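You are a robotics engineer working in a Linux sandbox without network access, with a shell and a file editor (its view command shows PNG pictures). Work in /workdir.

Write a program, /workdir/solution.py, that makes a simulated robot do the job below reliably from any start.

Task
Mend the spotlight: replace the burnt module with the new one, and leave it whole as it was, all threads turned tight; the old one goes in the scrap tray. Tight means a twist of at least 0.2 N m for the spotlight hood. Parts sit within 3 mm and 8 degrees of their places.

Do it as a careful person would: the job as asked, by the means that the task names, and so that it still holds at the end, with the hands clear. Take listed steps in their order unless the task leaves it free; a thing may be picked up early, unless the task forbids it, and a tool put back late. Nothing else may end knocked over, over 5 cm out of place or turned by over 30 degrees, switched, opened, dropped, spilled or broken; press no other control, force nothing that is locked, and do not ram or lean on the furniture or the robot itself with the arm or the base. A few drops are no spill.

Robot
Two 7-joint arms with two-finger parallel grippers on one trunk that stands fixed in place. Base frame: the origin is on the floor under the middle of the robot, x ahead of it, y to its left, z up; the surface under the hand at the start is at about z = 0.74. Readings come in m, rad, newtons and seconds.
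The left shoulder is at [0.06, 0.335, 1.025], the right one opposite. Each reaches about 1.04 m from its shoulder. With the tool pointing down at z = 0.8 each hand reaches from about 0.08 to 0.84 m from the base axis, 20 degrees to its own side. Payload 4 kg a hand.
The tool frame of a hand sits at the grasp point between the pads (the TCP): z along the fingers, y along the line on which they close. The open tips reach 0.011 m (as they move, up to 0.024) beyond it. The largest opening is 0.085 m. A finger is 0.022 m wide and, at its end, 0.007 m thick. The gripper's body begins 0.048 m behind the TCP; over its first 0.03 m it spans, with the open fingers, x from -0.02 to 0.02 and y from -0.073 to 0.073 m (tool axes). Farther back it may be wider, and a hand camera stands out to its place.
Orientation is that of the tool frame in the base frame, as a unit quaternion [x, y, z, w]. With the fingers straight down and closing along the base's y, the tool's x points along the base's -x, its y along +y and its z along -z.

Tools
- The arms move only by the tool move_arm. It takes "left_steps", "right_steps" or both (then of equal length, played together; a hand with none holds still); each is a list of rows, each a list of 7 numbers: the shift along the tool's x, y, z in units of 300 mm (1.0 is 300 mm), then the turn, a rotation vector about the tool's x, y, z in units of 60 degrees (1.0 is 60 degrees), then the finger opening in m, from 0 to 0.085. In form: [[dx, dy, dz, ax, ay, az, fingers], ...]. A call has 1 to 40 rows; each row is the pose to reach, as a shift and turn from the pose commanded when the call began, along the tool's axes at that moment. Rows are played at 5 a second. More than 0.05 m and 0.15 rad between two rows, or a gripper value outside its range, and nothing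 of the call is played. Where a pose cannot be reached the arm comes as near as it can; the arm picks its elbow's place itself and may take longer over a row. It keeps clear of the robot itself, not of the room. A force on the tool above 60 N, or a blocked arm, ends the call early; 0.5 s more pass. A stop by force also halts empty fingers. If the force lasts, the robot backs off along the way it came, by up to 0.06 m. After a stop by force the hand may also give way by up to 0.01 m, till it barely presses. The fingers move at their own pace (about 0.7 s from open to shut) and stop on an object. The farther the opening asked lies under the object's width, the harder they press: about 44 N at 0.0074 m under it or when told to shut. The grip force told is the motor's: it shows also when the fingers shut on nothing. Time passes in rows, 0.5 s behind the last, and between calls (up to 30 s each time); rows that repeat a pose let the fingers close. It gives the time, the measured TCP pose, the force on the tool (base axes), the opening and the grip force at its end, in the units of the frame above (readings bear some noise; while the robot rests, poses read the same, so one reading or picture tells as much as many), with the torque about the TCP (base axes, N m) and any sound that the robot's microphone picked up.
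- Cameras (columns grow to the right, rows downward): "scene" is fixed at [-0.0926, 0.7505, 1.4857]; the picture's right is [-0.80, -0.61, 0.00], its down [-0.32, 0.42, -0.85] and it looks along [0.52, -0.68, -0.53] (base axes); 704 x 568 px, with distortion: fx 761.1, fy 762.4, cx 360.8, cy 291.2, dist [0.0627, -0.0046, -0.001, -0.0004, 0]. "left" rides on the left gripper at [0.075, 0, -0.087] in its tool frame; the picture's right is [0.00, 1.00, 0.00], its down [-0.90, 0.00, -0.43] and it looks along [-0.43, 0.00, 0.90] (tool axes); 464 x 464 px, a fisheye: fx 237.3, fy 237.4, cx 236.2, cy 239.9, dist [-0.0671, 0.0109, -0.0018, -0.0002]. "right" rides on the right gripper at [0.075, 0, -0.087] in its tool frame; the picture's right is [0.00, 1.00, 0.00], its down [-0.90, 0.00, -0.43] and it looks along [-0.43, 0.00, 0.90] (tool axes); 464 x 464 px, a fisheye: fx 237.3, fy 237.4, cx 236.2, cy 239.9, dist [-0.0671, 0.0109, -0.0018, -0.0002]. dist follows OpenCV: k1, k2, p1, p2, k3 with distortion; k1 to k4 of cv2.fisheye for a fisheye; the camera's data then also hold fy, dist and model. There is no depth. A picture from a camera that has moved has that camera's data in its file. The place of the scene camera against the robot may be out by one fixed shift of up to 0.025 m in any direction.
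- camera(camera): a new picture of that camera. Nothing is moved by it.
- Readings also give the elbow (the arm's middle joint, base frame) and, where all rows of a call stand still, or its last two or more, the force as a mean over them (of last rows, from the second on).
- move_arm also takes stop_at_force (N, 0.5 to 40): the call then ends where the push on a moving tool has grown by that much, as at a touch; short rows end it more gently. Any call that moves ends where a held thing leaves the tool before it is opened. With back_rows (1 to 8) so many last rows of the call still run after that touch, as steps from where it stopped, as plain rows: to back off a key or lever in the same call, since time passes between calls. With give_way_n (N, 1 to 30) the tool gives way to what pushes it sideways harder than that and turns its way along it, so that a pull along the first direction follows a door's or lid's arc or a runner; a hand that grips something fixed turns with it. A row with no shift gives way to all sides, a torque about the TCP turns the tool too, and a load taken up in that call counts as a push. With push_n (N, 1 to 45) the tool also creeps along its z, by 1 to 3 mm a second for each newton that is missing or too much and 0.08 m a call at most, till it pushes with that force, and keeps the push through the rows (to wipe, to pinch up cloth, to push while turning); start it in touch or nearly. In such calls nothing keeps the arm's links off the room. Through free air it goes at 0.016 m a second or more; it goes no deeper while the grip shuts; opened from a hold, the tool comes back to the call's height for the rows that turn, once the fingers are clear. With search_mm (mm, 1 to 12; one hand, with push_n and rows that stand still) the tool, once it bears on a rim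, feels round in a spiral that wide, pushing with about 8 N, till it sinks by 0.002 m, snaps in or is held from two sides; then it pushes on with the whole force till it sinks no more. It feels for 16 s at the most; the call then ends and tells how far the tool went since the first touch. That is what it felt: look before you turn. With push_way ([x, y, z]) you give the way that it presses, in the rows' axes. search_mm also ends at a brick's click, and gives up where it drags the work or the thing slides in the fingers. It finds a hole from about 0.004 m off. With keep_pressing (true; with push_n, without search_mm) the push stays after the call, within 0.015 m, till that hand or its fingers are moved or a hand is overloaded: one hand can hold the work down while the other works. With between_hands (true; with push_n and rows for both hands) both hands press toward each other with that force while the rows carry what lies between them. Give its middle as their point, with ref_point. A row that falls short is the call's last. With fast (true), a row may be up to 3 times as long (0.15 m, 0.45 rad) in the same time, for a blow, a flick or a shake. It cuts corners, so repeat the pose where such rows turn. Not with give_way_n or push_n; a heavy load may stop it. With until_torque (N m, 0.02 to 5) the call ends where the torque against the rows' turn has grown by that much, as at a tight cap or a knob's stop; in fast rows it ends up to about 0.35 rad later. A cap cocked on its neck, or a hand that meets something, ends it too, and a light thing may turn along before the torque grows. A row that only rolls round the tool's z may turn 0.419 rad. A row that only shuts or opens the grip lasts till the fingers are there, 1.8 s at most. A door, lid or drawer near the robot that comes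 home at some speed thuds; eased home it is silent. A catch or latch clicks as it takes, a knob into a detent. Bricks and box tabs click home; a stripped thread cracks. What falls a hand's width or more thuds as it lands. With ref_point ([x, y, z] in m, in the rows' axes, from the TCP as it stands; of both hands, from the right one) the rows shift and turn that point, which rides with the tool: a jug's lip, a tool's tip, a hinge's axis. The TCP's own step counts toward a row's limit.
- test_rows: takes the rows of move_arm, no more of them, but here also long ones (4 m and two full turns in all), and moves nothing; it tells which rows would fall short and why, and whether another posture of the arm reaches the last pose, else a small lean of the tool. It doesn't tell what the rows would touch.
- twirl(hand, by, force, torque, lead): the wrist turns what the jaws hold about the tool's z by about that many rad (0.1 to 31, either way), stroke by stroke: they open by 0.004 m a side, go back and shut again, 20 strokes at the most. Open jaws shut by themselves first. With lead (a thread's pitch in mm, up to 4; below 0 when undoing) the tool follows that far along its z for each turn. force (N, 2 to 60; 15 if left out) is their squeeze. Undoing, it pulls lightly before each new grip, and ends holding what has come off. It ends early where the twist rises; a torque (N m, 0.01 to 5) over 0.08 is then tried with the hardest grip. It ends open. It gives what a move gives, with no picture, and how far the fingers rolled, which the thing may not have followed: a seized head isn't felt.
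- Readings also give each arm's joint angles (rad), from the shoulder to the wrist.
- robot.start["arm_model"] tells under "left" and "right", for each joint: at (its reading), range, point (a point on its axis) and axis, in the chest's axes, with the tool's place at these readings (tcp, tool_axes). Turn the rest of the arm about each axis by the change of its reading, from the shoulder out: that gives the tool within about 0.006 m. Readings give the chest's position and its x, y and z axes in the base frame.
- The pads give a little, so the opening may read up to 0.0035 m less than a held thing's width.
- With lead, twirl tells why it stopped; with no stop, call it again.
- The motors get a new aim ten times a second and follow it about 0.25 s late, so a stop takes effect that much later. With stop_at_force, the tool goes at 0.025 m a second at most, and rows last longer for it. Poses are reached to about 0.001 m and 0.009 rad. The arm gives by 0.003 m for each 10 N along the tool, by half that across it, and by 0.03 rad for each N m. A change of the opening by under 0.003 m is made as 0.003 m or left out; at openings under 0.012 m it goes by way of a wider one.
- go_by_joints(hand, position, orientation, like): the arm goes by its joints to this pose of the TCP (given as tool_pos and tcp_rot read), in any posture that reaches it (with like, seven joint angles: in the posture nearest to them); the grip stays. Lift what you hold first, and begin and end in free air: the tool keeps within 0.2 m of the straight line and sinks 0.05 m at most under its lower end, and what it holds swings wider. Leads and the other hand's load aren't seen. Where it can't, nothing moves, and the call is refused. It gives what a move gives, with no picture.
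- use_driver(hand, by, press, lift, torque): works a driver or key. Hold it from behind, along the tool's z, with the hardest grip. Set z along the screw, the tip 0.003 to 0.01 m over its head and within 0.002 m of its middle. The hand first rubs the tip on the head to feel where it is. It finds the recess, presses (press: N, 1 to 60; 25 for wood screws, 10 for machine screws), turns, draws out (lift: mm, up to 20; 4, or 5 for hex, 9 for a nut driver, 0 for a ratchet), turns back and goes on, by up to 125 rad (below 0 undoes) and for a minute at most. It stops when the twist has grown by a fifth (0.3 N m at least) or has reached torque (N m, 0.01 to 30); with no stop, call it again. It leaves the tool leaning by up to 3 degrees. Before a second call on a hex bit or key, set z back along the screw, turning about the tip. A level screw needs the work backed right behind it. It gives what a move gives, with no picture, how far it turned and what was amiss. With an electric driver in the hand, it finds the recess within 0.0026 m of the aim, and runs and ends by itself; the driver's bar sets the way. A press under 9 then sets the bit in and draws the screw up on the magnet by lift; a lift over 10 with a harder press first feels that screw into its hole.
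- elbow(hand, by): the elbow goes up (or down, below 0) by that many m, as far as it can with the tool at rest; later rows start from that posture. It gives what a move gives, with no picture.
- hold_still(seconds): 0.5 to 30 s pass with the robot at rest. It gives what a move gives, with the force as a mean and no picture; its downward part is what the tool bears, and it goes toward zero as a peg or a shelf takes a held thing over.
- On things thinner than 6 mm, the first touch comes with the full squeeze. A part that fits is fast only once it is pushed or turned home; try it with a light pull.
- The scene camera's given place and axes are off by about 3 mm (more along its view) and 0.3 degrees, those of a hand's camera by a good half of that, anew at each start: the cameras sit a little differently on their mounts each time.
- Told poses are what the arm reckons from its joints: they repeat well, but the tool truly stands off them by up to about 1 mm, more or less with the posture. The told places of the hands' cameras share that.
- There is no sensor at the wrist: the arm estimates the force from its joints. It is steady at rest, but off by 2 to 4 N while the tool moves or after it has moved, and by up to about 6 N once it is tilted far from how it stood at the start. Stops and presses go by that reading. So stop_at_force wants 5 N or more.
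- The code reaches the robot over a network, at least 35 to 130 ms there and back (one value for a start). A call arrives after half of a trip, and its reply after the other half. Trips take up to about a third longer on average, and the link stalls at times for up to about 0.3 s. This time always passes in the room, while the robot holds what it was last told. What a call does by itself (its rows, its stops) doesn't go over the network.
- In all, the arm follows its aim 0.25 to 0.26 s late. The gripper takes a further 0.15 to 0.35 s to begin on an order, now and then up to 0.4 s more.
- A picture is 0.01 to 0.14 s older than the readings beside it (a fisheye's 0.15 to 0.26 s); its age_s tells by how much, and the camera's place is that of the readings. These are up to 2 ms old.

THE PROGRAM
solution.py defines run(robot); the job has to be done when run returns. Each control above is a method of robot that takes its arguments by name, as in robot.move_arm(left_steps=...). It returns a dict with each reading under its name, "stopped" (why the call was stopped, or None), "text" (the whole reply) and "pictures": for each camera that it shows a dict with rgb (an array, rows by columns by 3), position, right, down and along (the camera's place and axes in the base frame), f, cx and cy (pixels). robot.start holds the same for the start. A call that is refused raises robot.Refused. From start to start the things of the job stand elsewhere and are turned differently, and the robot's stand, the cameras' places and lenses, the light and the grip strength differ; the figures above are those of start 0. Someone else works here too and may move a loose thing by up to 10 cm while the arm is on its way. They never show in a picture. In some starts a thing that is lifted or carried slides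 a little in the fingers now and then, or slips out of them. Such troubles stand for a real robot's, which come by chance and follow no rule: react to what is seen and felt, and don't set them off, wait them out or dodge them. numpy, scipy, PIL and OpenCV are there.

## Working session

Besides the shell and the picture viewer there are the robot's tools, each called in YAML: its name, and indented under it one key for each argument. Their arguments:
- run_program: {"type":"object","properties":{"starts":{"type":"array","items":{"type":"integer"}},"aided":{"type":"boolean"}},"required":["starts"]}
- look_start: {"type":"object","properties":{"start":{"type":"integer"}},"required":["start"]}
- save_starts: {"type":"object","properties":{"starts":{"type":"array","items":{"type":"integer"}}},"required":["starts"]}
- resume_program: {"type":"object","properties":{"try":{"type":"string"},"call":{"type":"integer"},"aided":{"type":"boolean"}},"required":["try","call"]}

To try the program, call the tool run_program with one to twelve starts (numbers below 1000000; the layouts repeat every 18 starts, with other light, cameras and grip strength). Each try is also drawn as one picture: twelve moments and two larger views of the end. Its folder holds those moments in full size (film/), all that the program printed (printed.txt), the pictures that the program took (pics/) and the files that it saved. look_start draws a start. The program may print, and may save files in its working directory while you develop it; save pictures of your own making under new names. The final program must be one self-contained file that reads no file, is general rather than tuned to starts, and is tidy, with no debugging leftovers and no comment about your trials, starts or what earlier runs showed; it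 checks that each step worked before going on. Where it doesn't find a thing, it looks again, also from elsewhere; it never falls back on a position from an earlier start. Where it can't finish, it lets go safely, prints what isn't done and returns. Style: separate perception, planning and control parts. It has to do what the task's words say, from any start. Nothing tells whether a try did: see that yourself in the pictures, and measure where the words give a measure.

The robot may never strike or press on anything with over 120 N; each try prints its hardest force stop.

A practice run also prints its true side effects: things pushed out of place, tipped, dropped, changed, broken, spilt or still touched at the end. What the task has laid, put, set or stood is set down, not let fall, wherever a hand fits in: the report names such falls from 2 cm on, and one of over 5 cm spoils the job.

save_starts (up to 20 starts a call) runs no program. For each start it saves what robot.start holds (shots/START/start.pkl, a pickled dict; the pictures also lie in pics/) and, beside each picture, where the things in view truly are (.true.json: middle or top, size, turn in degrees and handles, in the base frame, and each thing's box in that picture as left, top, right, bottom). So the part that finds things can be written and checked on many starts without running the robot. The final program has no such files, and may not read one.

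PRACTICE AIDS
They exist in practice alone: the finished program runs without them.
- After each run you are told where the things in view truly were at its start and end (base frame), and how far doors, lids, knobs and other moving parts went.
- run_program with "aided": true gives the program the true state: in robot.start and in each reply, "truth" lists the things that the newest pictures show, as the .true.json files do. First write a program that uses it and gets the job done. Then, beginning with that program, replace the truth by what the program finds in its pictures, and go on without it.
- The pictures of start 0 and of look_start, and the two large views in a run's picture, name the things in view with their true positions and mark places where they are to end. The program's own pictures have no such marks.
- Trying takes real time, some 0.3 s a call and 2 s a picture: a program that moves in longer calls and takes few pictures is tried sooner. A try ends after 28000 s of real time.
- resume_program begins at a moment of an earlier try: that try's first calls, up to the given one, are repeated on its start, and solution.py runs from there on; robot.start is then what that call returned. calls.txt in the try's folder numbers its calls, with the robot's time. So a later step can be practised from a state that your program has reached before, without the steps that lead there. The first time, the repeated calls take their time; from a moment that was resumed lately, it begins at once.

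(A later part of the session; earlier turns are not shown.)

```bash
cd /workdir; ls runs; ls runs/017_start4 | head; ls runs/017_start4/pics | wc -l; mkdir -p dev/keep; cp -r runs/017_start4 dev/keep/ ; du -sh dev/keep; wc -l dev/src/*; cat dev/build.sh; cat dev/src/a_common.py dev/src/b_perception.py
```

```text
002_start1
003_start1
004_start1
005_start1
006_start1
007_start1
008_start1
009_start1
010_start1
011_start1
011_start11
012_start0
012_start11
012_start13
012_start17
012_start3
012_start6
012_start7
012_start8
013_start0
013_start11
013_start6
014_start1
014_start10
014_start13
014_start14
014_start17
014_start2
014_start3
014_start4
014_start5
014_start7
014_start8
014_start9
015_start10
016_start0
017_start4
calls.pkl
calls.txt
dev.txt
film
film.png
log.pkl
pics
printed.txt
solution.py
198
36M	dev/keep
  151 dev/src/a_common.py
  284 dev/src/b_perception.py
  328 dev/src/c_planning.py
  187 dev/src/d_control.py
  507 dev/src/e_job.py
   69 dev/src/x_dev.py
   53 dev/src/x_states.py
   27 dev/src/x_tip.py
  192 dev/src/x_truthjob.py
 1798 total
#!/bin/bash
cd /workdir/dev/src; cat a_common.py b_perception.py c_planning.py d_control.py e_job.py "$@" > ../../solution.py; python3 -m py_compile ../../solution.py && wc -l ../../solution.py
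"""Replace the burnt module of a spotlight.

One hand holds the lamp by its driver box.  The other unscrews the hood, lifts out the optics (lens and
reflector) and the burnt module, sets the new module on its pins and closes the lamp again.  The burnt
module goes in the scrap tray.  Everything is found with the two hand cameras.  The lamp is inspected after
each step, and the next step follows from what is seen.
"""
import time
from contextlib import suppress
from dataclasses import dataclass, replace

import cv2
import numpy as np
from scipy import ndimage
from scipy.spatial.transform import Rotation

# ======================================================================================================
# Geometry (metres, radians, base frame)
# ======================================================================================================

rad = np.radians
UP = np.array([0.0, 0.0, 1.0])
TABLE = 0.74


@dataclass(frozen=True)
class Part:
    """A round part of the lamp and the way in which it is taken."""
    name: str
    radius: float
    height: float
    seat: float             # height of its foot when it sits in the lamp
    grip: float = 0.0228    # height of the TCP over its foot when it is held
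    opening: float = 0.062  # finger opening to go round it
    squeeze: float = 0.033  # finger opening asked to hold it
    play: float = 0.0035    # if it is seen higher than this over its seat, it is not home

    @property
    def top(self):
        return self.seat + self.height


BODY = Part("lamp body", 0.029, 0.075, TABLE)
OLD = Part("burnt module", 0.021, 0.014, 0.808)
NEW = Part("new module", 0.021, 0.014, 0.808)
OPTICS = Part("lens and reflector", 0.0235, 0.031, 0.819, 0.0235, 0.068, 0.038, 0.0015)
REFLECTOR = replace(OPTICS, name="reflector", height=0.022)
LENS = replace(OPTICS, name="lens", height=0.013, seat=0.837, grip=0.0255)
HOOD = Part("hood", 0.029, 0.055, 0.800, 0.040, 0.085, 0.0, 0.0015)

PITCH, THREAD_LENGTH = 0.002, 0.006
PIN_OFFSET = 0.0139
BOX_OFFSET, BOX_LENGTH, BOX_WIDTH, BOX_TOP = 0.078, 0.100, 0.036, 0.773
TRAY_SIZE, TRAY_RIM, TRAY_FLOOR = (0.13, 0.11), 0.772, 0.744


class Trouble(Exception):
    """A step did not work."""


def unit(angle):
    return np.array([np.cos(angle), np.sin(angle), 0.0])


def bearing(vector):
    return float(np.arctan2(vector[1], vector[0]))


def wrap(angle, period=2 * np.pi):
    return (angle + period / 2) % period - period / 2


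def at(point, z):
    return np.array([point[0], point[1], z])


def apart(a, b):
    """Distance of two points as seen from above."""
    return float(np.hypot(a[0] - b[0], a[1] - b[1]))


@dataclass(frozen=True)
class Pose:
    """A pose of the TCP.  The fingers point down and lean towards `yaw`; the camera is on the other side."""
    position: np.ndarray
    yaw: float
    lean: float = 0.0

    @property
    def frame(self):
        return Rotation.from_euler("ZY", [self.yaw, np.pi - self.lean]).as_matrix()

    def level(self, z):
        return replace(self, position=at(self.position, z))

    def shifted(self, shift):
        return replace(self, position=self.position + shift)

    def backed(self, distance):
        return self.shifted(-distance * self.frame[:, 2])

    def turned(self, angle):
        return replace(self, yaw=self.yaw + angle)

    def towards(self, other, share):
        return Pose(self.position + share * (other.position - self.position),
                    self.yaw + share * (other.yaw - self.yaw), self.lean + share * (other.lean - self.lean))


@dataclass(frozen=True)
class Lamp:
    """The lamp's axis, and the direction in which its driver box lies."""
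    axis: np.ndarray
    heading: float

    @property
    def box(self):
        return at(self.axis + BOX_OFFSET * unit(self.heading), BOX_TOP)

    @property
    def pins(self):
        """Direction of the line through the two pins that carry the module."""
        return self.heading + np.pi / 2


@dataclass(frozen=True)
class Fallen:
    """A part as it has come to rest: its middle, and the direction from its foot to its top."""
    part: Part
    centre: np.ndarray
    axis: np.ndarray

    @property
    def tilt(self):
        return float(np.arccos(np.clip(self.axis[2], -1, 1)))

    @property
    def depth(self):
        """How far it reaches below its middle."""
        return self.part.radius * np.sin(self.tilt) + self.part.height / 2 * abs(self.axis[2])


@dataclass(frozen=True)
class Tray:
    centre: np.ndarray
    angle: float

    def contains(self, point):
        along = [(point - self.centre) @ unit(self.angle + turn) for turn in (0, np.pi / 2)]
        return bool(np.all(np.abs(along) < np.array(TRAY_SIZE) / 2))


# ======================================================================================================
# Perception
# ======================================================================================================

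TABLE_HUE = np.array([-0.67, -0.29])    # log(red / green) and log(blue / green) of the table top
WORKSPACE = np.array([0.57, 0.0, TABLE]), 0.58    # middle and half width of the square that is searched
FOUND = 0.55    # least match, from 0 to 1, at which a thing counts as seen


def ramp(value, zero, one):
    return np.clip((value - zero) / (one - zero), 0, 1)


def circle(radius, height, angles):
    return np.stack([radius * np.cos(angles), radius * np.sin(angles), np.full(len(angles), height)], axis=-1)


def lattice(*ranges):
    return np.stack(np.meshgrid(*ranges, indexing="ij"), axis=-1).reshape(-1, len(ranges))


def around(half, step):
    count = round(half / step)
    return np.arange(-count, count + 1) * step


class View:
    """A fisheye picture, its camera, and how well each pixel matches each of the colours on the bench."""

    def __init__(self, picture, tool_frame, camera_offset):
        self.tool_frame = tool_frame
        self.told_position = np.array(picture["position"])
        self.correct(camera_offset)
        self.axes = np.array([picture["right"], picture["down"], picture["along"]])
        self.focal = np.array([picture["f"], picture["fy"]])
        self.centre = np.array([picture["cx"], picture["cy"]])
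        self.distortion = picture["dist"]

        image = cv2.GaussianBlur(picture["rgb"].astype(np.float32), (0, 0), 0.8) + 6
        hue = np.log(image[..., [0, 2]] / image[..., [1]])
        greenish = (hue[..., 0] < -0.3) & (hue[..., 1] < -0.08) & (image[..., 1] > 50)
        level = 145.0
        if greenish.mean() > 0.02:
            hue += np.clip(TABLE_HUE - np.median(hue[greenish], axis=0), -0.1, 0.1).astype(np.float32) / 2
            level = np.median(image[..., 1][greenish])
        red, blue, light = hue[..., 0], hue[..., 1], image.max(axis=2) / np.float32(level)
        self.layers = {
            "table": ramp(red, -0.25, -0.42) * ramp(light, 0.15, 0.28),
            "plain": ramp(np.abs(red + 0.04), 0.26, 0.14) * ramp(blue, -0.22, -0.12) * ramp(light, 0.22, 0.36),
            "yellow": ramp(blue, -0.08, -0.25) * ramp(red, -0.15, -0.03) * ramp(red, 0.4, 0.25),
            "brown": ramp(red, 0.04, 0.12) * ramp(red, 0.65, 0.45) * ramp(blue, -0.04, -0.12),
            "red": ramp(red, 0.4, 0.6),
            "lens": ramp(blue - red, 0.07, 0.14) * ramp(blue, -0.04, 0.01) * ramp(light, 0.8, 1.1),
            "light": np.log(image[..., 2] + 20),
            "edges": np.dstack([np.sqrt(image.mean(axis=2)) / 10, red * ramp(light, 0.1, 0.4),
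                                blue * ramp(light, 0.1, 0.4) / 2]),
        }
        self.layers["ground"] = np.maximum(self.layers["table"], self.layers["red"])

    def correct(self, camera_offset):
        self.position = self.told_position + self.tool_frame @ camera_offset

    def project(self, points):
        local = (points - self.position) @ self.axes.T
        radius = np.hypot(local[..., 0], local[..., 1]) + 1e-12
        angle = np.arctan2(radius, local[..., 2])
        bent = angle * np.polyval([*self.distortion[::-1], 1], angle ** 2)
        return local[..., :2] * (bent / radius)[..., None] * self.focal + self.centre

    def sample(self, layer, points):
        """Values of a layer at an array of rows by columns of points.  "not" before its name inverts it."""
        if layer.startswith("not "):
            return 1 - self.sample(layer[4:], points)
        pixels = self.project(points).astype(np.float32)
        return cv2.remap(self.layers[layer].astype(np.float32), pixels, None, cv2.INTER_LINEAR)

    def contrast(self, outside, inside):
        """How much of an edge there is between pairs of points, from 0 to 1."""
        return np.tanh(np.linalg.norm(self.sample("edges", outside) - self.sample("edges", inside), axis=-1) / 0.3)


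class Plan:
    """A square grid on the bench, onto which pictures are laid out as seen from above."""

    def __init__(self, middle, half, step):
        self.step = step
        steps = around(half, step)
        self.points = (lattice(steps, steps, [0.0]) + at(middle, 0.0)).reshape(len(steps), len(steps), 3)

    def layer(self, view, name, z):
        return view.sample(name, self.points + z * UP)

    def ring_mean(self, values, inner, outer):
        steps = around(outer + self.step, self.step)
        distance = np.hypot(steps[:, None], steps[None])
        kernel = ramp(distance, outer + self.step / 2, outer - self.step / 2)
        if inner:
            kernel *= ramp(distance, inner - self.step / 2, inner + self.step / 2)
        return cv2.filter2D(values, -1, (kernel / kernel.sum()).astype(np.float32))

    def peak(self, values, margin=0.0):
        """The place and the value of the greatest of the values that lies no nearer than `margin` to the edge."""
        inner = (slice(round(margin / self.step), len(values) - round(margin / self.step)),) * 2
        index = np.unravel_index(np.argmax(values[inner]), values[inner].shape)
        return self.points[inner][index], float(values[inner][index])


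# What a part looks like from above: rings of (colour, height over its foot, radii, share that is enough).
LOOKS = {
    BODY: [("plain", 0.068, 0, 0.021, 0.9), ("not plain", 0.068, 0.032, 0.038, 0.4)],
    OLD: [("brown", 0.011, 0.010, 0.019, 0.85), ("not brown", 0.011, 0.024, 0.029, 0.9)],
    NEW: [("yellow", 0.014, 0, 0.0055, 0.9), ("plain", 0.011, 0.011, 0.019, 0.85),
          ("not brown", 0.011, 0.011, 0.019, 0.9)],
    OPTICS: [("lens", 0.031, 0, 0.019, 0.9), ("not lens", 0.031, 0.026, 0.031, 0.9)],
    HOOD: [("plain", 0.055, 0.0215, 0.0275, 1.0), ("not plain", 0.055, 0.010, 0.018, 0.7)],
}
SHUT_LOOKS = [("plain", 0.055, 0.0215, 0.0275, 1.0), ("plain", 0.055, 0.0245, 0.0275, 0.9),
              ("not lens", 0.055, 0.0215, 0.0275, 0.8), ("lens", 0.048, 0, 0.014, 0.9)]    # the hood with the lens in it

# The circular edges of a part: (radius, height over its foot, half of the arc that shows on the camera's side).
WHOLE, NEAR = np.pi, 1.0
MODULE_RIMS = [(0.0208, 0.011, WHOLE), (0.0068, 0.014, WHOLE), (0.0208, 0.0, NEAR)]
RIMS = {
    BODY: [(0.0243, 0.068, WHOLE)],
    OLD: MODULE_RIMS,
    NEW: MODULE_RIMS,
    OPTICS: [(0.0235, 0.031, WHOLE)],
    HOOD: [(0.029, 0.055, WHOLE), (0.020, 0.055, WHOLE)],
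}


def spot(views, looks, middle, half, hidden=0.0):
    """The place of a foot near `middle` that best matches the looks, and how well it does, from 0 to 1.
    `hidden`, from 0 to 1, is how far a match in the best view alone is enough."""
    plan = Plan(middle, half + 0.045, 0.002 if half > 0.05 else 0.001)
    scores = []
    for view in views:
        score = 1.0
        for colour, height, inner, outer, enough in looks:
            share = plan.ring_mean(plan.layer(view, colour, middle[2] + height), inner, outer)
            score = score * (0.9 * np.minimum(1, share / enough) + 0.1 * share)
        scores.append(score)
    place, score = plan.peak(hidden * np.max(scores, axis=0) + (1 - hidden) * np.mean(scores, axis=0), 0.045)
    return at(place, middle[2]), score


def rim_strength(view, part, feet, blur):
    """How much of an edge lies on the rims of a part, for each of several places of its foot."""
    facing = bearing(view.position - feet.mean(axis=0))
    outside, inside = (np.vstack([circle(radius + side * blur, height, facing + around(arc, 0.015 / np.sqrt(radius)))
                                  for radius, height, arc in RIMS[part]]) for side in (1, -1))
    return view.contrast(feet[:, None] + outside, feet[:, None] + inside).mean(axis=1)


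def fit_rims(views, part, foot, sideways=0.004, upwards=0.0):
    """Refine the place of a part's foot by its rims."""
    towards_cameras = np.mean([view.position for view in views], axis=0) - foot - RIMS[part][0][1] * UP
    directions = np.array([[1, 0, 0], [0, 1, 0], towards_cameras / towards_cameras[2]])
    for step, blur in ((0.0008, 0.001), (0.0003, 0.0007), (0.0001, 0.0006)):
        feet = foot + lattice(around(sideways, step), around(sideways, step), around(upwards, 2 * step)) @ directions
        foot = feet[np.argmax(sum(rim_strength(view, part, feet, blur) for view in views))]
        sideways, upwards = 1.2 * step, 3 * step * (upwards > 0)
    return foot


def find_loose(views, part, middle, half, least=FOUND):
    """The foot of a part that stands on the table or in the tray near `middle`, or None."""
    looks = LOOKS[part] + [("ground", 0.0, part.radius + 0.008, part.radius + 0.016, 0.35)]
    foot, score = spot(views, looks, middle, half, hidden=0.7)
    return foot if score > least else None


def find_in_lamp(views, part, axis, half, least=FOUND):
    """The foot of a part that is on top of the lamp near `axis`, or None."""
    foot, score = spot(views, SHUT_LOOKS if part is HOOD else LOOKS[part], at(axis, part.seat), half)
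    return foot if score > least else None


def find_top(views, axis):
    """The uppermost part of the lamp at `axis` and the place of its foot, or None."""
    for part in (HOOD, OPTICS, OLD, NEW, BODY):
        foot = find_in_lamp(views, part, axis, 0.012, least=0.7)
        if foot is not None:
            upwards = 0.0 if part is BODY else 0.008
            return part, fit_rims(views, part, foot + upwards / 2 * UP, 0.003, upwards)
    return None


def find_slide(view, part, foot):
    """Where the foot of a held part is that may have slid down in the fingers."""
    feet = foot - np.arange(-0.002, 0.02, 0.0002)[:, None] * UP
    return feet[np.argmax(rim_strength(view, part, feet, 0.0006))]


def find_holes(view, foot):
    """Direction of the line through the two holes of a module."""
    angles = np.arange(360) * rad(1)
    points = np.array([foot + circle(PIN_OFFSET + shift, 0.011, angles) for shift in (-0.001, 0, 0.001)])
    light = view.sample("light", points).mean(axis=0)
    depth = ndimage.grey_closing(light, size=45, mode="wrap") - light
    folded = ndimage.gaussian_filter1d(np.sqrt(depth.reshape(2, -1) + 0.01).sum(axis=0), 3, mode="wrap")
    near = np.argmax(folded) + np.arange(-12, 13)
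    weights = np.maximum(folded[near % 180] - (folded.max() + np.median(folded)) / 2, 1e-9)
    return float(rad(near @ weights / weights.sum()))


def find_heading(views, axis):
    """The direction from the lamp's axis to its driver box, or None."""
    def top(headings, across, along):
        local = lattice(across, along) + [BOX_OFFSET, 0]
        turned = (local[:, 0] + 1j * local[:, 1]) * np.exp(1j * headings[:, None])
        return at(axis, BOX_TOP) + np.stack([turned.real, turned.imag, np.zeros(turned.shape)], axis=-1)

    def edges(view, headings):
        along, across, both = around(0.045, 0.005), around(0.012, 0.004), np.array([-1, 1])
        sides = [np.hstack([top(headings, both * (BOX_WIDTH / 2 + gap), along),
                            top(headings, across, both * (BOX_LENGTH / 2 + gap))]) for gap in (0.001, -0.001)]
        return view.contrast(*sides).mean(axis=1)

    headings = rad(np.arange(-180, 180, 1.0))
    points = top(headings, around(0.015, 0.005), around(0.047, 0.005))
    shows = np.mean([(view.sample("plain", points) - 2 * view.sample("table", points)).mean(axis=1)
                     for view in views], axis=0)
    headings = headings[np.argmax(shows)] + rad(around(10, 0.25))
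    strength = np.mean([edges(view, headings) for view in views], axis=0)
    return float(headings[np.argmax(strength)]) if shows.max() > 0.3 else None


def find_lamp(views):
    """The shut lamp, anywhere on the table, or None."""
    looks = SHUT_LOOKS + [("table", TABLE - HOOD.seat, 0.036, 0.044, 0.35), ("not table", -0.03, 0, 0.025, 0.8)]
    foot, score = spot(views, looks, at(WORKSPACE[0], HOOD.seat), WORKSPACE[1], hidden=0.7)
    heading = find_heading(views[:2], foot) if score > FOUND else None
    return None if heading is None else Lamp(at(foot, TABLE), heading)


def find_tray(views, middle, half):
    """The tray near `middle`, or None.  What a hand hides of it counts neither for nor against a place."""
    plan = Plan(middle, half + 0.09, 0.003)
    evidence = np.mean([plan.layer(view, "red", TRAY_RIM) - plan.layer(view, "table", TRAY_RIM) for view in views],
                       axis=0)
    steps = around(0.09, plan.step)
    best = -np.inf, None
    for angle in rad(np.arange(0, 180, 3)):
        along = lattice(steps, steps, [0.0]) @ np.array([unit(angle), unit(angle + np.pi / 2)]).T
        kernel = ramp(np.max(np.abs(along) - np.array(TRAY_SIZE) / 2, axis=1), 0.0015, -0.0015).reshape(len(steps), -1)
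        place, score = plan.peak(cv2.filter2D(evidence, -1, (kernel / kernel.sum()).astype(np.float32)), 0.09)
        if score > best[0]:
            best = score, Tray(at(place, TABLE), float(angle))
    return best[1] if best[0] > 0.3 else None


def map_table(views, posts):
    """Points of bare table, and points on the outline of what stands on it besides the known posts."""
    plan = Plan(*WORKSPACE, 0.005)
    bare = np.any([plan.layer(view, "table", TABLE) > 0.5 for view in views], axis=0)
    known, taken = np.zeros_like(bare), np.zeros_like(bare)
    for view in views:
        hidden = np.zeros(bare.shape, np.uint8)
        for x, y, top, radius in posts:
            scale = (view.position[2] - TABLE) / (view.position[2] - top)
            ends = np.array([[x, y], view.position[:2] + scale * ([x, y] - view.position[:2])])
            first, last = np.round((ends - plan.points[0, 0, :2]) / plan.step).astype(int)[:, ::-1].tolist()
            cv2.line(hidden, first, last, 1, int(2 * (scale * radius + 0.014) / plan.step))
        known |= hidden > 0
        taken |= (plan.layer(view, "plain", TABLE) > 0.5) & (hidden == 0)
    taken = ndimage.binary_closing(ndimage.binary_opening(taken & ~bare, np.ones((3, 3))), np.ones((5, 5)))
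    outline = taken & ~ndimage.binary_erosion(taken)
    inside = ndimage.distance_transform_edt(ndimage.binary_closing(bare | known & ~taken)) * plan.step > 0.04
    return plan.points[::3, ::3][inside[::3, ::3]] + TABLE * UP, plan.points[outline][::2, :2]


def calibrate(views, axis):
    """From views of the shut hood at several wrist rolls: how far the camera stands off its told place, in
    tool axes, and how far the views disagree."""
    feet = [fit_rims([view], HOOD, at(axis, HOOD.seat), 0.006, 0.006) for view in views]
    z = np.median([foot[2] for foot in feet])
    seen = np.array([fit_rims([view], HOOD, at(foot, z), 0.005) for view, foot in zip(views, feet)])
    terms = np.vstack([np.hstack([np.eye(3)[:, :2], -view.tool_frame]) for view in views])
    measured = (seen - HOOD.seat * UP).ravel()
    solution = np.linalg.lstsq(terms, measured, rcond=None)[0]
    return solution[2:], float(np.abs(terms @ solution - measured).max())
```

```bash
cd /workdir; cat dev/src/c_planning.py dev/src/d_control.py
```

```text
# ======================================================================================================
# Planning
# ======================================================================================================

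UPPER_ARM, FOREARM, WRIST_TO_TCP = 0.42, 0.314, 0.3095
FULL_STRETCH = 0.724    # shoulder to wrist, with the elbow still a little bent
EASY_STRETCH, LEAST_STRETCH = 0.70, 0.29
TRAVEL = 0.905          # TCP height at which an empty hand passes over everything
AMPLE = 0.025           # more clearance than this is no better
HEADROOM = 0.02         # kept under a carried part, which may slide in the fingers
HOLD_LEAN = rad(35)
HOLD_OPENING = 0.056
TIP_LENGTH, FINGER_WIDTH = 0.022, 0.022    # how far gripping fingers reach beyond the TCP, and how wide they are
TIPPING_LEANS = rad(25), rad(-65)          # the leans at which the hand still keeps clear of the table
ROLLS = rad(10), rad(300)      # the wrist's range
STROKE = rad(170), rad(290)    # wrist rolls between which the camera keeps away from the holding hand


def finger_depth(lean):
    """How far leaning fingers reach below the TCP."""
    return TIP_LENGTH * np.cos(lean) + FINGER_WIDTH / 2 * abs(np.sin(lean))


@dataclass(frozen=True)
class Side:
    """Where an arm stands and what it reaches."""
    name: str
    sign: int

    @property
    def shoulder(self):
        return np.array([0.06, 0.335 * self.sign, 1.025])

    @property
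    def rest(self):
        return self.pose(np.array([0.35, 0.46 * self.sign, 0.98]))

    def outward(self, point):
        return bearing(point - self.shoulder)

    def pose(self, point, roll=rad(20), lean=0.0):
        """The wrist's roll is counted from the arm's own direction."""
        return Pose(point, self.outward(point) + self.sign * roll, lean)

    def roll(self, pose):
        return self.sign * (pose.yaw - self.outward(pose.position))

    def stretch(self, pose):
        return float(np.linalg.norm(pose.backed(WRIST_TO_TCP).position - self.shoulder))

    def reaches(self, pose, stretch=FULL_STRETCH):
        """Whether the arm gets to a pose while the other one rests."""
        return (LEAST_STRETCH <= self.stretch(pose) <= stretch
                and apart(pose.position, OTHER[self].rest.position) > 0.25)

    def posture(self, pose):
        """Rough joint angles of the elbow-up posture at a pose."""
        angles = [-self.sign * self.outward(pose.position), 0.5, -0.2, 1.4, 0.1, 1.3, 2.9 - self.roll(pose)]
        return [float(angle) for angle in angles]

    def spheres(self, pose, opening):
        """The hand and the forearm as spheres: rows of x, y, z, radius."""
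        fingers = np.array([[0, opening / 2 + 0.006, 0.008, 0.013], [0, opening / 2 + 0.016, -0.025, 0.017],
                            [0, 0.053, -0.065, 0.023]])
        hand = np.vstack([fingers, fingers * [1, -1, 1, 1], [0.078, 0, -0.095, 0.033], [-0.05, 0, -0.13, 0.022],
                          [0, 0, -0.10, 0.045], [0, 0, -0.17, 0.05], [0, 0, -0.24, 0.055], [0, 0, -WRIST_TO_TCP, 0.06]])
        hand[:, :3] = pose.position + hand[:, :3] @ pose.frame.T
        wrist = hand[-1, :3]
        stretch = np.linalg.norm(wrist - self.shoulder)
        along = (stretch ** 2 + UPPER_ARM ** 2 - FOREARM ** 2) / (2 * stretch)
        elbow = (self.shoulder + along / stretch * (wrist - self.shoulder)
                 + np.sqrt(max(0.0, UPPER_ARM ** 2 - along ** 2)) * UP)
        return np.vstack([hand, [[*point, 0.06] for point in np.linspace(wrist, elbow, 6)[1:]]])

    def grasp(self, part, foot, roll=rad(20), lean=0.0):
        """The pose at which the pads lie on a part's sides."""
        height = max(part.grip, finger_depth(lean))
        pose = self.pose(foot + height * UP, roll, lean)
        return pose.shifted(-min(height - part.height / 2, 0.02) * np.tan(lean) * unit(pose.yaw))

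    def hold(self, lamp):
        """The pose at which the hand holds the near end of the driver box, leaning away from the lamp."""
        yaw = wrap(lamp.heading - self.sign * np.pi / 2)
        return Pose(at(lamp.box - 0.045 * unit(yaw), 0.77), yaw, HOLD_LEAN)


LEFT, RIGHT = Side("left", 1), Side("right", -1)
OTHER = {LEFT: RIGHT, RIGHT: LEFT}


def block_posts(centre, angle, size, top, radius=0.012):
    """A rectangular block as upright posts: rows of x, y, top, radius."""
    steps = [np.linspace(-1, 1, int(edge / 0.015) + 1) * (edge / 2 - radius) for edge in size]
    return at(centre, top) @ np.eye(3, 4) + lattice(*steps, [radius]) @ np.array(
        [[*unit(angle), 0], [*unit(angle + np.pi / 2), 0], [0, 0, 0, 1]])


def box_posts(lamp):
    return block_posts(lamp.box, lamp.heading, (BOX_WIDTH, BOX_LENGTH), BOX_TOP)


def tray_posts(tray):
    return np.vstack([block_posts(tray.centre + sign * (across / 2 - 0.004) * unit(angle), angle, (0.008, along),
                                  TRAY_RIM, 0.004)
                      for angle, (across, along) in ((tray.angle, TRAY_SIZE), (tray.angle + np.pi / 2, TRAY_SIZE[::-1]))
                      for sign in (-1, 1)])


def gaps_beside(spheres, posts):
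    return np.linalg.norm(spheres[:, None, :2] - posts[None, :, :2], axis=2) - posts[None, :, 3]


@dataclass
class Bench:
    """What is known to stand on the table, and the plans that follow from it."""
    lamp: Lamp
    tray: Tray
    stack: list                  # the parts that make up the lamp, from the body upwards
    places: dict                 # part -> place of its foot, for the loose parts and the lamp's top part
    bare: np.ndarray = None      # points of the table on which things may be put
    border: np.ndarray = None    # points at which something else stands on the table
    taken: np.ndarray = None     # spheres that the holding arm or the turning box takes up

    @property
    def loose(self):
        return [part for part in self.places if part not in self.stack]

    @property
    def missing(self):
        present = self.stack + self.loose
        present += [REFLECTOR, LENS] * (OPTICS in present)
        return [part for part in (OLD, NEW, REFLECTOR, LENS, HOOD) if part not in present]

    @property
    def next_part(self):
        options = {BODY: [NEW], NEW: [OPTICS, REFLECTOR], REFLECTOR: [LENS], OPTICS: [HOOD]}[self.stack[-1]]
        return next(part for part in options if part in self.loose)

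    @property
    def ceiling(self):
        """The height over which no loose part is met, wherever it may have been moved."""
        return max([TABLE] + [self.places[part][2] + part.height for part in self.loose])

    @property
    def tray_side(self):
        return min((LEFT, RIGHT), key=lambda side: apart(side.shoulder, self.tray.centre))

    def note_top(self, top, foot):
        """Take note of the part that is seen on top of the lamp.  What was thought to lie over it is lost."""
        module = top if top in (OLD, NEW) else NEW if NEW in self.stack else OLD
        self.places = {part: self.places[part] for part in self.loose} | {top: foot}
        self.stack = {BODY: [], module: [BODY], HOOD: [BODY, module, OPTICS]}.get(top, [BODY, module]) + [top]

    def ground(self, point):
        return at(point, TRAY_FLOOR if self.tray.contains(point) else TABLE)

    def posts(self, without=()):
        """The things on the table as upright posts: rows of x, y, top, radius."""
        posts = [[[*self.places[part][:2], self.places[part][2] + part.height, part.radius]]
                 for part in self.loose if part not in without]
        if BODY not in without:
            posts += [[[*self.lamp.axis[:2], self.stack[-1].top, BODY.radius]], box_posts(self.lamp)]
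        return np.vstack(posts + [tray_posts(self.tray)])

    def clearance(self, spheres, without=()):
        """Least gap between the spheres and the things.  What stands at the border leans away from the table."""
        posts = self.posts(without)
        beside, above = gaps_beside(spheres, posts), spheres[:, None, 2] - posts[None, :, 2]
        gaps = [np.where(above > 0, np.hypot(np.maximum(beside, 0), above), beside).min(axis=1)]
        if len(self.border):
            beside = np.linalg.norm(spheres[:, None, :2] - self.border[None], axis=2).min(axis=1)
            gaps.append(beside + 0.35 * (spheres[:, 2] - TABLE))
        if self.taken is not None:
            gaps.append((np.linalg.norm(spheres[:, None, :3] - self.taken[None, :, :3], axis=2)
                         - self.taken[None, :, 3]).min(axis=1))
        return float((np.min(gaps, axis=0) - spheres[:, 3]).min())

    def crowding(self, spheres, without=()):
        """The cost of too little clearance: 0 where it is ample, over 10 where there is none."""
        room = min(AMPLE, self.clearance(spheres, without))
        return 100 * (AMPLE - room) + 10 * (room < 0.002)

    def grasps(self, side, part, foot, upright=False):
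        """All ways to take or to put a part whose foot is at a place, as pairs of cost and pose."""
        without = (part, BODY) if foot[2] > TRAY_RIM else (part,)
        options = []
        for lean in rad([0] if upright else [0, 8, 16, 24, 32]):
            for roll in np.linspace(*ROLLS, 30) if lean == 0 else rad(np.arange(0, 41, 10)):
                pose = side.grasp(part, foot, roll, lean)
                if side.reaches(pose.shifted(0.05 * UP)):
                    options.append((self.crowding(side.spheres(pose, part.opening), without) + 2 * lean, pose))
        return options

    def best_grasp(self, side, part, foot, present, upright=False):
        """The cheapest grasp from the hand's present pose and its cost, which is infinite where there is none."""
        options = [(cost + 0.1 * abs(pose.yaw - present.yaw), pose)
                   for cost, pose in self.grasps(side, part, foot, upright)]
        return min(options, key=lambda option: option[0], default=(np.inf, None))

    def keyed_grasp(self, side, holes, present):
        """The cheapest grasp of the new module from which the wrist can bring its holes over the pins."""
        options = []
        for cost, pose in self.grasps(side, NEW, self.places[NEW], upright=True):
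            yaw = self.seating_yaw(side, pose.yaw + self.lamp.pins - holes)
            seating = Pose(at(self.lamp.axis, NEW.seat + NEW.grip), yaw)
            cost += self.crowding(side.spheres(seating, NEW.opening), (BODY,))
            options.append((cost + 0.1 * abs(pose.yaw - present.yaw) + 0.15 * abs(yaw - pose.yaw), pose))
        return min(options, key=lambda option: option[0], default=(np.inf, None))

    def seating_yaw(self, side, yaw):
        """Of the yaws that differ by half turns, the one that keeps the camera farthest from the holding hand."""
        middle = side.pose(self.lamp.axis, ROLLS[1] - np.pi / 2).yaw
        return middle + wrap(yaw - middle, np.pi)

    def route(self, side, part, start, goal, floor):
        """Poses that carry a part from over `start` to over `goal`, as low as the things on the way allow."""
        count = 1 + int(max(apart(start.position, goal.position) / 0.015, abs(goal.yaw - start.yaw) / 0.1,
                            abs(goal.lean - start.lean) / 0.07))
        line = [start.towards(goal, step / count) for step in range(count + 1)]
        posts = np.vstack([self.posts((part,)), [0.0, 0.0, max(floor, self.ceiling), 10.0]])
        heights = []
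        for pose in line:
            spheres = np.vstack([side.spheres(pose, 2 * part.radius),
                                 [*(pose.position + (part.radius - part.grip) * UP), part.radius]])
            rise = posts[None, :, 2] + HEADROOM - (spheres[:, 2] - spheres[:, 3])[:, None]
            heights.append(pose.position[2] + rise[gaps_beside(spheres, posts) < spheres[:, 3:] + 0.02].max())
        heights[0] = max(heights[0], start.position[2])
        steps = np.arange(len(line))
        return [pose.level(np.max(heights - 0.02 * np.abs(steps - step))) for step, pose in enumerate(line)]

    def leads_to_lamp(self, side, part, foot):
        """Whether the straight way from a place to the lamp leaves room for a hand."""
        return all(self.clearance(side.spheres(side.pose(point, np.mean(STROKE)), 0.04), (BODY, part)) > 0
                   for point in np.linspace(at(foot, TRAVEL), at(self.lamp.axis, TRAVEL), 6))

    def is_handy(self, side, part, foot):
        """Whether a hand can take a part upright, at many rolls if it is keyed, and carry it to the lamp."""
        easy = sum(cost < 0.8 for cost, pose in self.grasps(side, part, foot, upright=True))
        return easy >= (12 if part is NEW else 3) and self.leads_to_lamp(side, part, foot)

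    def is_in_the_way(self, part):
        return self.clearance(np.array([[*self.places[part], part.radius]]), (part, BODY)) < 0.012

    def has_room(self, place, radius=0.07):
        return self.clearance(np.array([[*at(place, TABLE), radius]])) > 0

    def rule_out(self, place):
        self.bare = self.bare[np.linalg.norm(self.bare - at(place, TABLE), axis=1) > 0.09]

    def parking(self, side, part, present, future, taker):
        """The pose at which a hand puts down the part that it holds: near by, and handy for the side that takes it
        again on the `future` bench."""
        def detour(place):
            return 10 * apart(place, present.position) + 3 * apart(place, self.lamp.axis) + 2 * place[0]

        fallback = None
        for place in sorted(self.bare, key=detour):
            if not (self.has_room(place) and future.has_room(place)):
                continue
            options = [(cost + 0.3 * abs(pose.yaw - present.yaw), pose) for cost, pose in self.grasps(side, part, place)
                       if cost - 2 * pose.lean < 0.5 and abs(pose.lean - present.lean) < 0.01]
            if options:
                pose = min(options, key=lambda option: option[0])[1]
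                if taker.reaches(Pose(at(place, 0.86), 0.0), EASY_STRETCH) and future.is_handy(taker, part, place):
                    return pose
                fallback = fallback or pose
        if fallback is None:
            raise Trouble(f"there is no room on the table for the {part.name}")
        return fallback

    def tipping_grasp(self, fallen):
        """The side and the pose at which a fallen part is taken, and the lean at which it is then put down a
        quarter turn nearer to upright.  The hand tips it by raising the camera."""
        flat = fallen.tilt > rad(150)
        lean = TIPPING_LEANS[0] if fallen.tilt > rad(110) else 0.0
        rise = max(0.012, self.ground(fallen.centre)[2] + finger_depth(lean) + 0.001 - fallen.centre[2])
        options = []
        for side in (LEFT, RIGHT):
            top_at_camera = side.roll(Pose(fallen.centre, bearing(-fallen.axis)))
            for roll in np.linspace(*ROLLS, 30) if flat else (top_at_camera + np.array([0, np.pi])) % (2 * np.pi):
                pose = side.pose(fallen.centre, roll, lean).backed(rise / np.cos(lean))
                wrong_way = not flat and unit(pose.yaw) @ fallen.axis > 0
                if roll <= ROLLS[1] and side.reaches(pose) and side.reaches(pose.level(TRAVEL)):
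                    cost = (self.crowding(side.spheres(pose, fallen.part.opening), (fallen.part,)) + 4 * wrong_way
                            + 0.2 * abs(roll - rad(60)) + 2 * abs(side.stretch(pose) - 0.45))
                    turn = rad(90) if flat or wrong_way else fallen.tilt - rad(90) * (lean > 0)
                    options.append((cost, side, pose, max(TIPPING_LEANS[1], lean - turn)))
        if not options:
            raise Trouble(f"the {fallen.part.name} has fallen out of reach")
        return min(options, key=lambda option: option[0])[1:]

    def tipping_place(self, side, lean):
        """A pose low over free table at which the hand can lean far over to its own side."""
        for place in sorted(self.bare, key=lambda place: apart(place, [0.44, 0.2 * side.sign])):
            pose = side.pose(at(place, TABLE + 0.025), rad(100), lean)
            if self.has_room(place, 0.09) and self.clearance(side.spheres(pose, 0.085)) > AMPLE:
                return pose
        raise Trouble("there is no room on the table to tip a part over")

    def turning(self, heading, holder=None):
        """The bench with the lamp turned to a heading, and with the room taken that the turn and the hold need."""
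        lamp = replace(self.lamp, heading=heading)
        taken = np.vstack([box_posts(replace(lamp, heading=between))
                           for between in np.linspace(self.lamp.heading, heading, 10)])
        taken[:, 2] = TABLE + 0.01
        if holder:
            taken = np.vstack([taken, holder.spheres(holder.hold(lamp), HOLD_OPENING)])
        return replace(self, lamp=lamp, taken=taken)

    def choose_roles(self):
        """The working side, and the heading to which the lamp is turned for the other side to hold it."""
        options = []
        for worker in (RIGHT, LEFT):
            holder = OTHER[worker]
            stretch = worker.stretch(Pose(at(self.lamp.axis, TRAVEL), 0.0))
            for turn in rad(np.arange(-150, 151, 5)):
                hold = holder.hold(replace(self.lamp, heading=self.lamp.heading + turn))
                if not rad(-10) <= holder.roll(hold) <= rad(50):
                    continue
                turned = self.turning(self.lamp.heading + turn, holder)
                cost = (abs(turn) + 0.4 * (abs(turn) > 0.01) + 30 * max(0, stretch - 0.69)
                        + 100 * (stretch > FULL_STRETCH) + 100 * max(0, holder.stretch(hold.backed(0.07)) - EASY_STRETCH)
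                        + replace(self, taken=None).crowding(turned.taken, (BODY, *self.loose))
                        + 0.9 * (turned.is_in_the_way(NEW) or not turned.is_handy(worker, NEW, self.places[NEW])))
                options.append((cost, worker, turned.lamp.heading))
        return min(options, key=lambda option: option[0])[1:]


# ======================================================================================================
# Control
# ======================================================================================================

PICTURE_AGE = 0.3    # seconds by which a picture may be older than the readings


class Link:
    """The robot, its newest readings and its two arms."""

    def __init__(self, robot):
        self.robot = robot
        self.readings = robot.start
        self.arms = {side: Arm(self, side) for side in (LEFT, RIGHT)}

    def call(self, control, **arguments):
        try:
            reply = getattr(self.robot, control)(**arguments)
        except self.robot.Refused as refusal:
            raise Trouble(f"{control} was refused: {refusal}") from refusal
        if "left_tool_pos" in reply:
            self.readings = reply
        return reply


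class Arm:
    """One arm.  It keeps track of the commanded pose, from which the rows of a move are counted."""

    def __init__(self, link, side):
        self.link = link
        self.side = side
        self.opening = 0.085
        self.camera_offset = np.zeros(3)    # from the camera's told place to its true one, in tool axes
        self.calibrated = False
        self.part = None                    # what the fingers hold
        self.part_offset = None             # its foot in tool axes
        self.aim = side.pose(self.position)
        self.adopt_measured_pose()

    def reading(self, name):
        return np.array(self.link.readings[f"{self.side.name}_{name}"])

    position = property(lambda self: self.reading("tool_pos"))
    frame = property(lambda self: Rotation.from_quat(self.reading("tcp_rot")).as_matrix())
    width = property(lambda self: float(self.reading("gripper_width")))
    twist = property(lambda self: float(self.reading("wrist_torque")[2]))
    foot = property(lambda self: self.position + self.frame @ self.part_offset)

    def note_part(self, part, foot):
        self.part, self.part_offset = part, self.frame.T @ (foot - self.position)

    def look(self):
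        time.sleep(PICTURE_AGE)
        picture = self.link.call("camera", camera=self.side.name)["pictures"][self.side.name]
        return View(picture, self.frame, self.camera_offset)

    def look_at_part(self):
        """See how far the held part has slid.  Return the view."""
        view = self.look()
        self.note_part(self.part, find_slide(view, self.part, self.foot))
        return view

    def adopt_measured_pose(self):
        yaw = self.aim.yaw + wrap(bearing(self.frame[:, 1]) - np.pi / 2 - self.aim.yaw)
        self.aim = Pose(self.position, yaw, self.aim.lean)
        self.aim_frame = self.frame

    def is_at(self, pose, tolerance=0.004):
        askew = Rotation.from_matrix(self.frame @ pose.frame.T).magnitude()
        return np.linalg.norm(self.position - pose.position) < tolerance and askew < 0.06

    def holds(self, width):
        return abs(self.width - width) < 0.004

    def play(self, way, **options):
        """Play poses as the rows of one call.  Return why it was stopped, or None."""
        rows = [[*map(float, self.aim_frame.T @ (pose.position - self.aim.position) / 0.3),
                 *map(float, Rotation.from_matrix(self.aim_frame.T @ pose.frame).as_rotvec() / (np.pi / 3)),
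                 float(self.opening)] for pose in way]
        stopped = self.link.call("move_arm", **{f"{self.side.name}_steps": rows}, **options)["stopped"]
        if not stopped:
            self.aim, self.aim_frame = way[-1], way[-1].frame
        elif "on the row's line" in stopped:
            line = way[-1].position - self.aim.position
            share = (self.position - self.aim.position) @ line / max(line @ line, 1e-12)
            self.aim = self.aim.towards(way[-1], np.clip(share, 0, 1))
        else:
            for arm in self.link.arms.values():
                arm.adopt_measured_pose()
        if self.part and ("left the tool" in (stopped or "") or self.width < 2 * self.part.radius - 0.005):
            self.note_slip()
        return stopped

    def note_slip(self):
        """Feel what is left in the fingers: the lens may stay there when the reflector falls."""
        part, foot, self.part = self.part, self.foot, None
        self.set_fingers(part.squeeze)
        if self.holds(2 * part.radius):
            left = LENS if part is OPTICS else part
            self.note_part(left, foot + (left.seat - part.seat) * UP)
        raise Trouble(f"the {part.name} slipped in the fingers")

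    def move(self, *poses, opening=None, step=0.04, turn=None, pause=True, **options):
        """Set the fingers, then go through the poses on straight lines, with a pause at each or at the last only.
        Return why it was stopped, or None."""
        way, last = [], self.aim
        if opening is not None and opening != self.opening:
            self.opening = opening
            way.append(last)
        for pose in poses:
            distance = np.linalg.norm(pose.position - last.position)
            only_rolls = distance < 1e-6 and pose.lean == last.lean == 0 and np.allclose(self.aim_frame[2, :2], 0)
            angle = np.hypot(pose.yaw - last.yaw, pose.lean - last.lean)
            count = max(1, int(np.ceil(max(distance / step, angle / (turn or (0.4 if only_rolls else 0.135))))))
            way += [last.towards(pose, (k + 1) / count) for k in range(count)] + [pose] * (pause or pose is poses[-1])
            last = pose
        while way:
            count = min(40, next((k for k, pose in enumerate(way) if abs(pose.yaw - self.aim.yaw) > 2.9), len(way)))
            stopped = self.play(way[:count], **options)
            if stopped:
                return stopped
            way = way[count:]
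        return None

    def go(self, *poses, **options):
        """Move through free air and make sure that the hand arrived."""
        for attempt in range(2):
            stopped = self.move(*poses, **options)
            if stopped:
                raise Trouble(f"the {self.side.name} arm was {stopped}")
            if self.is_at(poses[-1]):
                return
            self.adopt_measured_pose()
            poses = poses[-1:]
        raise Trouble(f"the {self.side.name} hand did not get to {np.round(poses[-1].position, 3)}")

    def travel(self, goal, opening=None):
        """Rise, go across and come down on the goal."""
        height = TRAVEL if apart(self.aim.position, goal.position) > 0.03 else goal.position[2]
        start = self.aim.level(max(height, self.aim.position[2]))
        over = goal.level(max(height, goal.position[2]))
        way = [start] if start.position[2] > self.aim.position[2] + 0.002 else []
        spare = over.yaw - start.yaw
        spare -= np.clip(spare, *(np.array([-1, 1]) * (0.3 + 3.3 * apart(start.position, over.position))))
        if spare and start.lean == 0:
            way += [(way or [self.aim])[0].turned(spare)]
        way += [over] + ([goal] if over.position[2] > goal.position[2] else [])
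        self.go(*way, opening=opening)

    def settle(self, foot, yaw):
        """Bring the foot of the held part to a place, and take out what the joints' friction leaves over."""
        pose = Pose(foot, yaw)
        self.go(pose.shifted(-pose.frame @ self.part_offset), step=0.01)
        for attempt in range(3):
            if apart(foot, self.foot) > 0.0004:
                self.move(self.aim.shifted(at(foot - self.foot, 0.0)))

    def feel(self, distance, force=7):
        """Go slowly up or (below 0) down by a distance.  Return whether something stopped the hand."""
        return self.move(self.aim.shifted(distance * UP), step=0.003, stop_at_force=force) is not None

    def set_fingers(self, opening):
        self.opening = opening
        self.play([self.aim] * 2)

    def release(self, opening, height):
        """Open the fingers and rise to a height."""
        self.part = None
        self.go(self.aim.level(max(height, self.aim.position[2])), opening=opening, step=0.02)

    def take_posture(self, pose):
        """Go to a pose with the elbow up and the wrist in the middle of its range."""
        self.link.call("go_by_joints", hand=self.side.name, position=[float(x) for x in pose.position],
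                       orientation=[float(x) for x in Rotation.from_matrix(pose.frame).as_quat()],
                       like=self.side.posture(pose))
        self.aim, self.aim_frame = pose, pose.frame
        if not self.is_at(pose):
            self.adopt_measured_pose()
            raise Trouble(f"the {self.side.name} arm did not get into its posture")

    def withdraw(self):
        """Go out of the other arm's way and put the arm's joints in order."""
        if not self.is_at(self.side.rest):
            self.travel(self.side.rest, opening=0.085)
            self.take_posture(self.side.rest)
```

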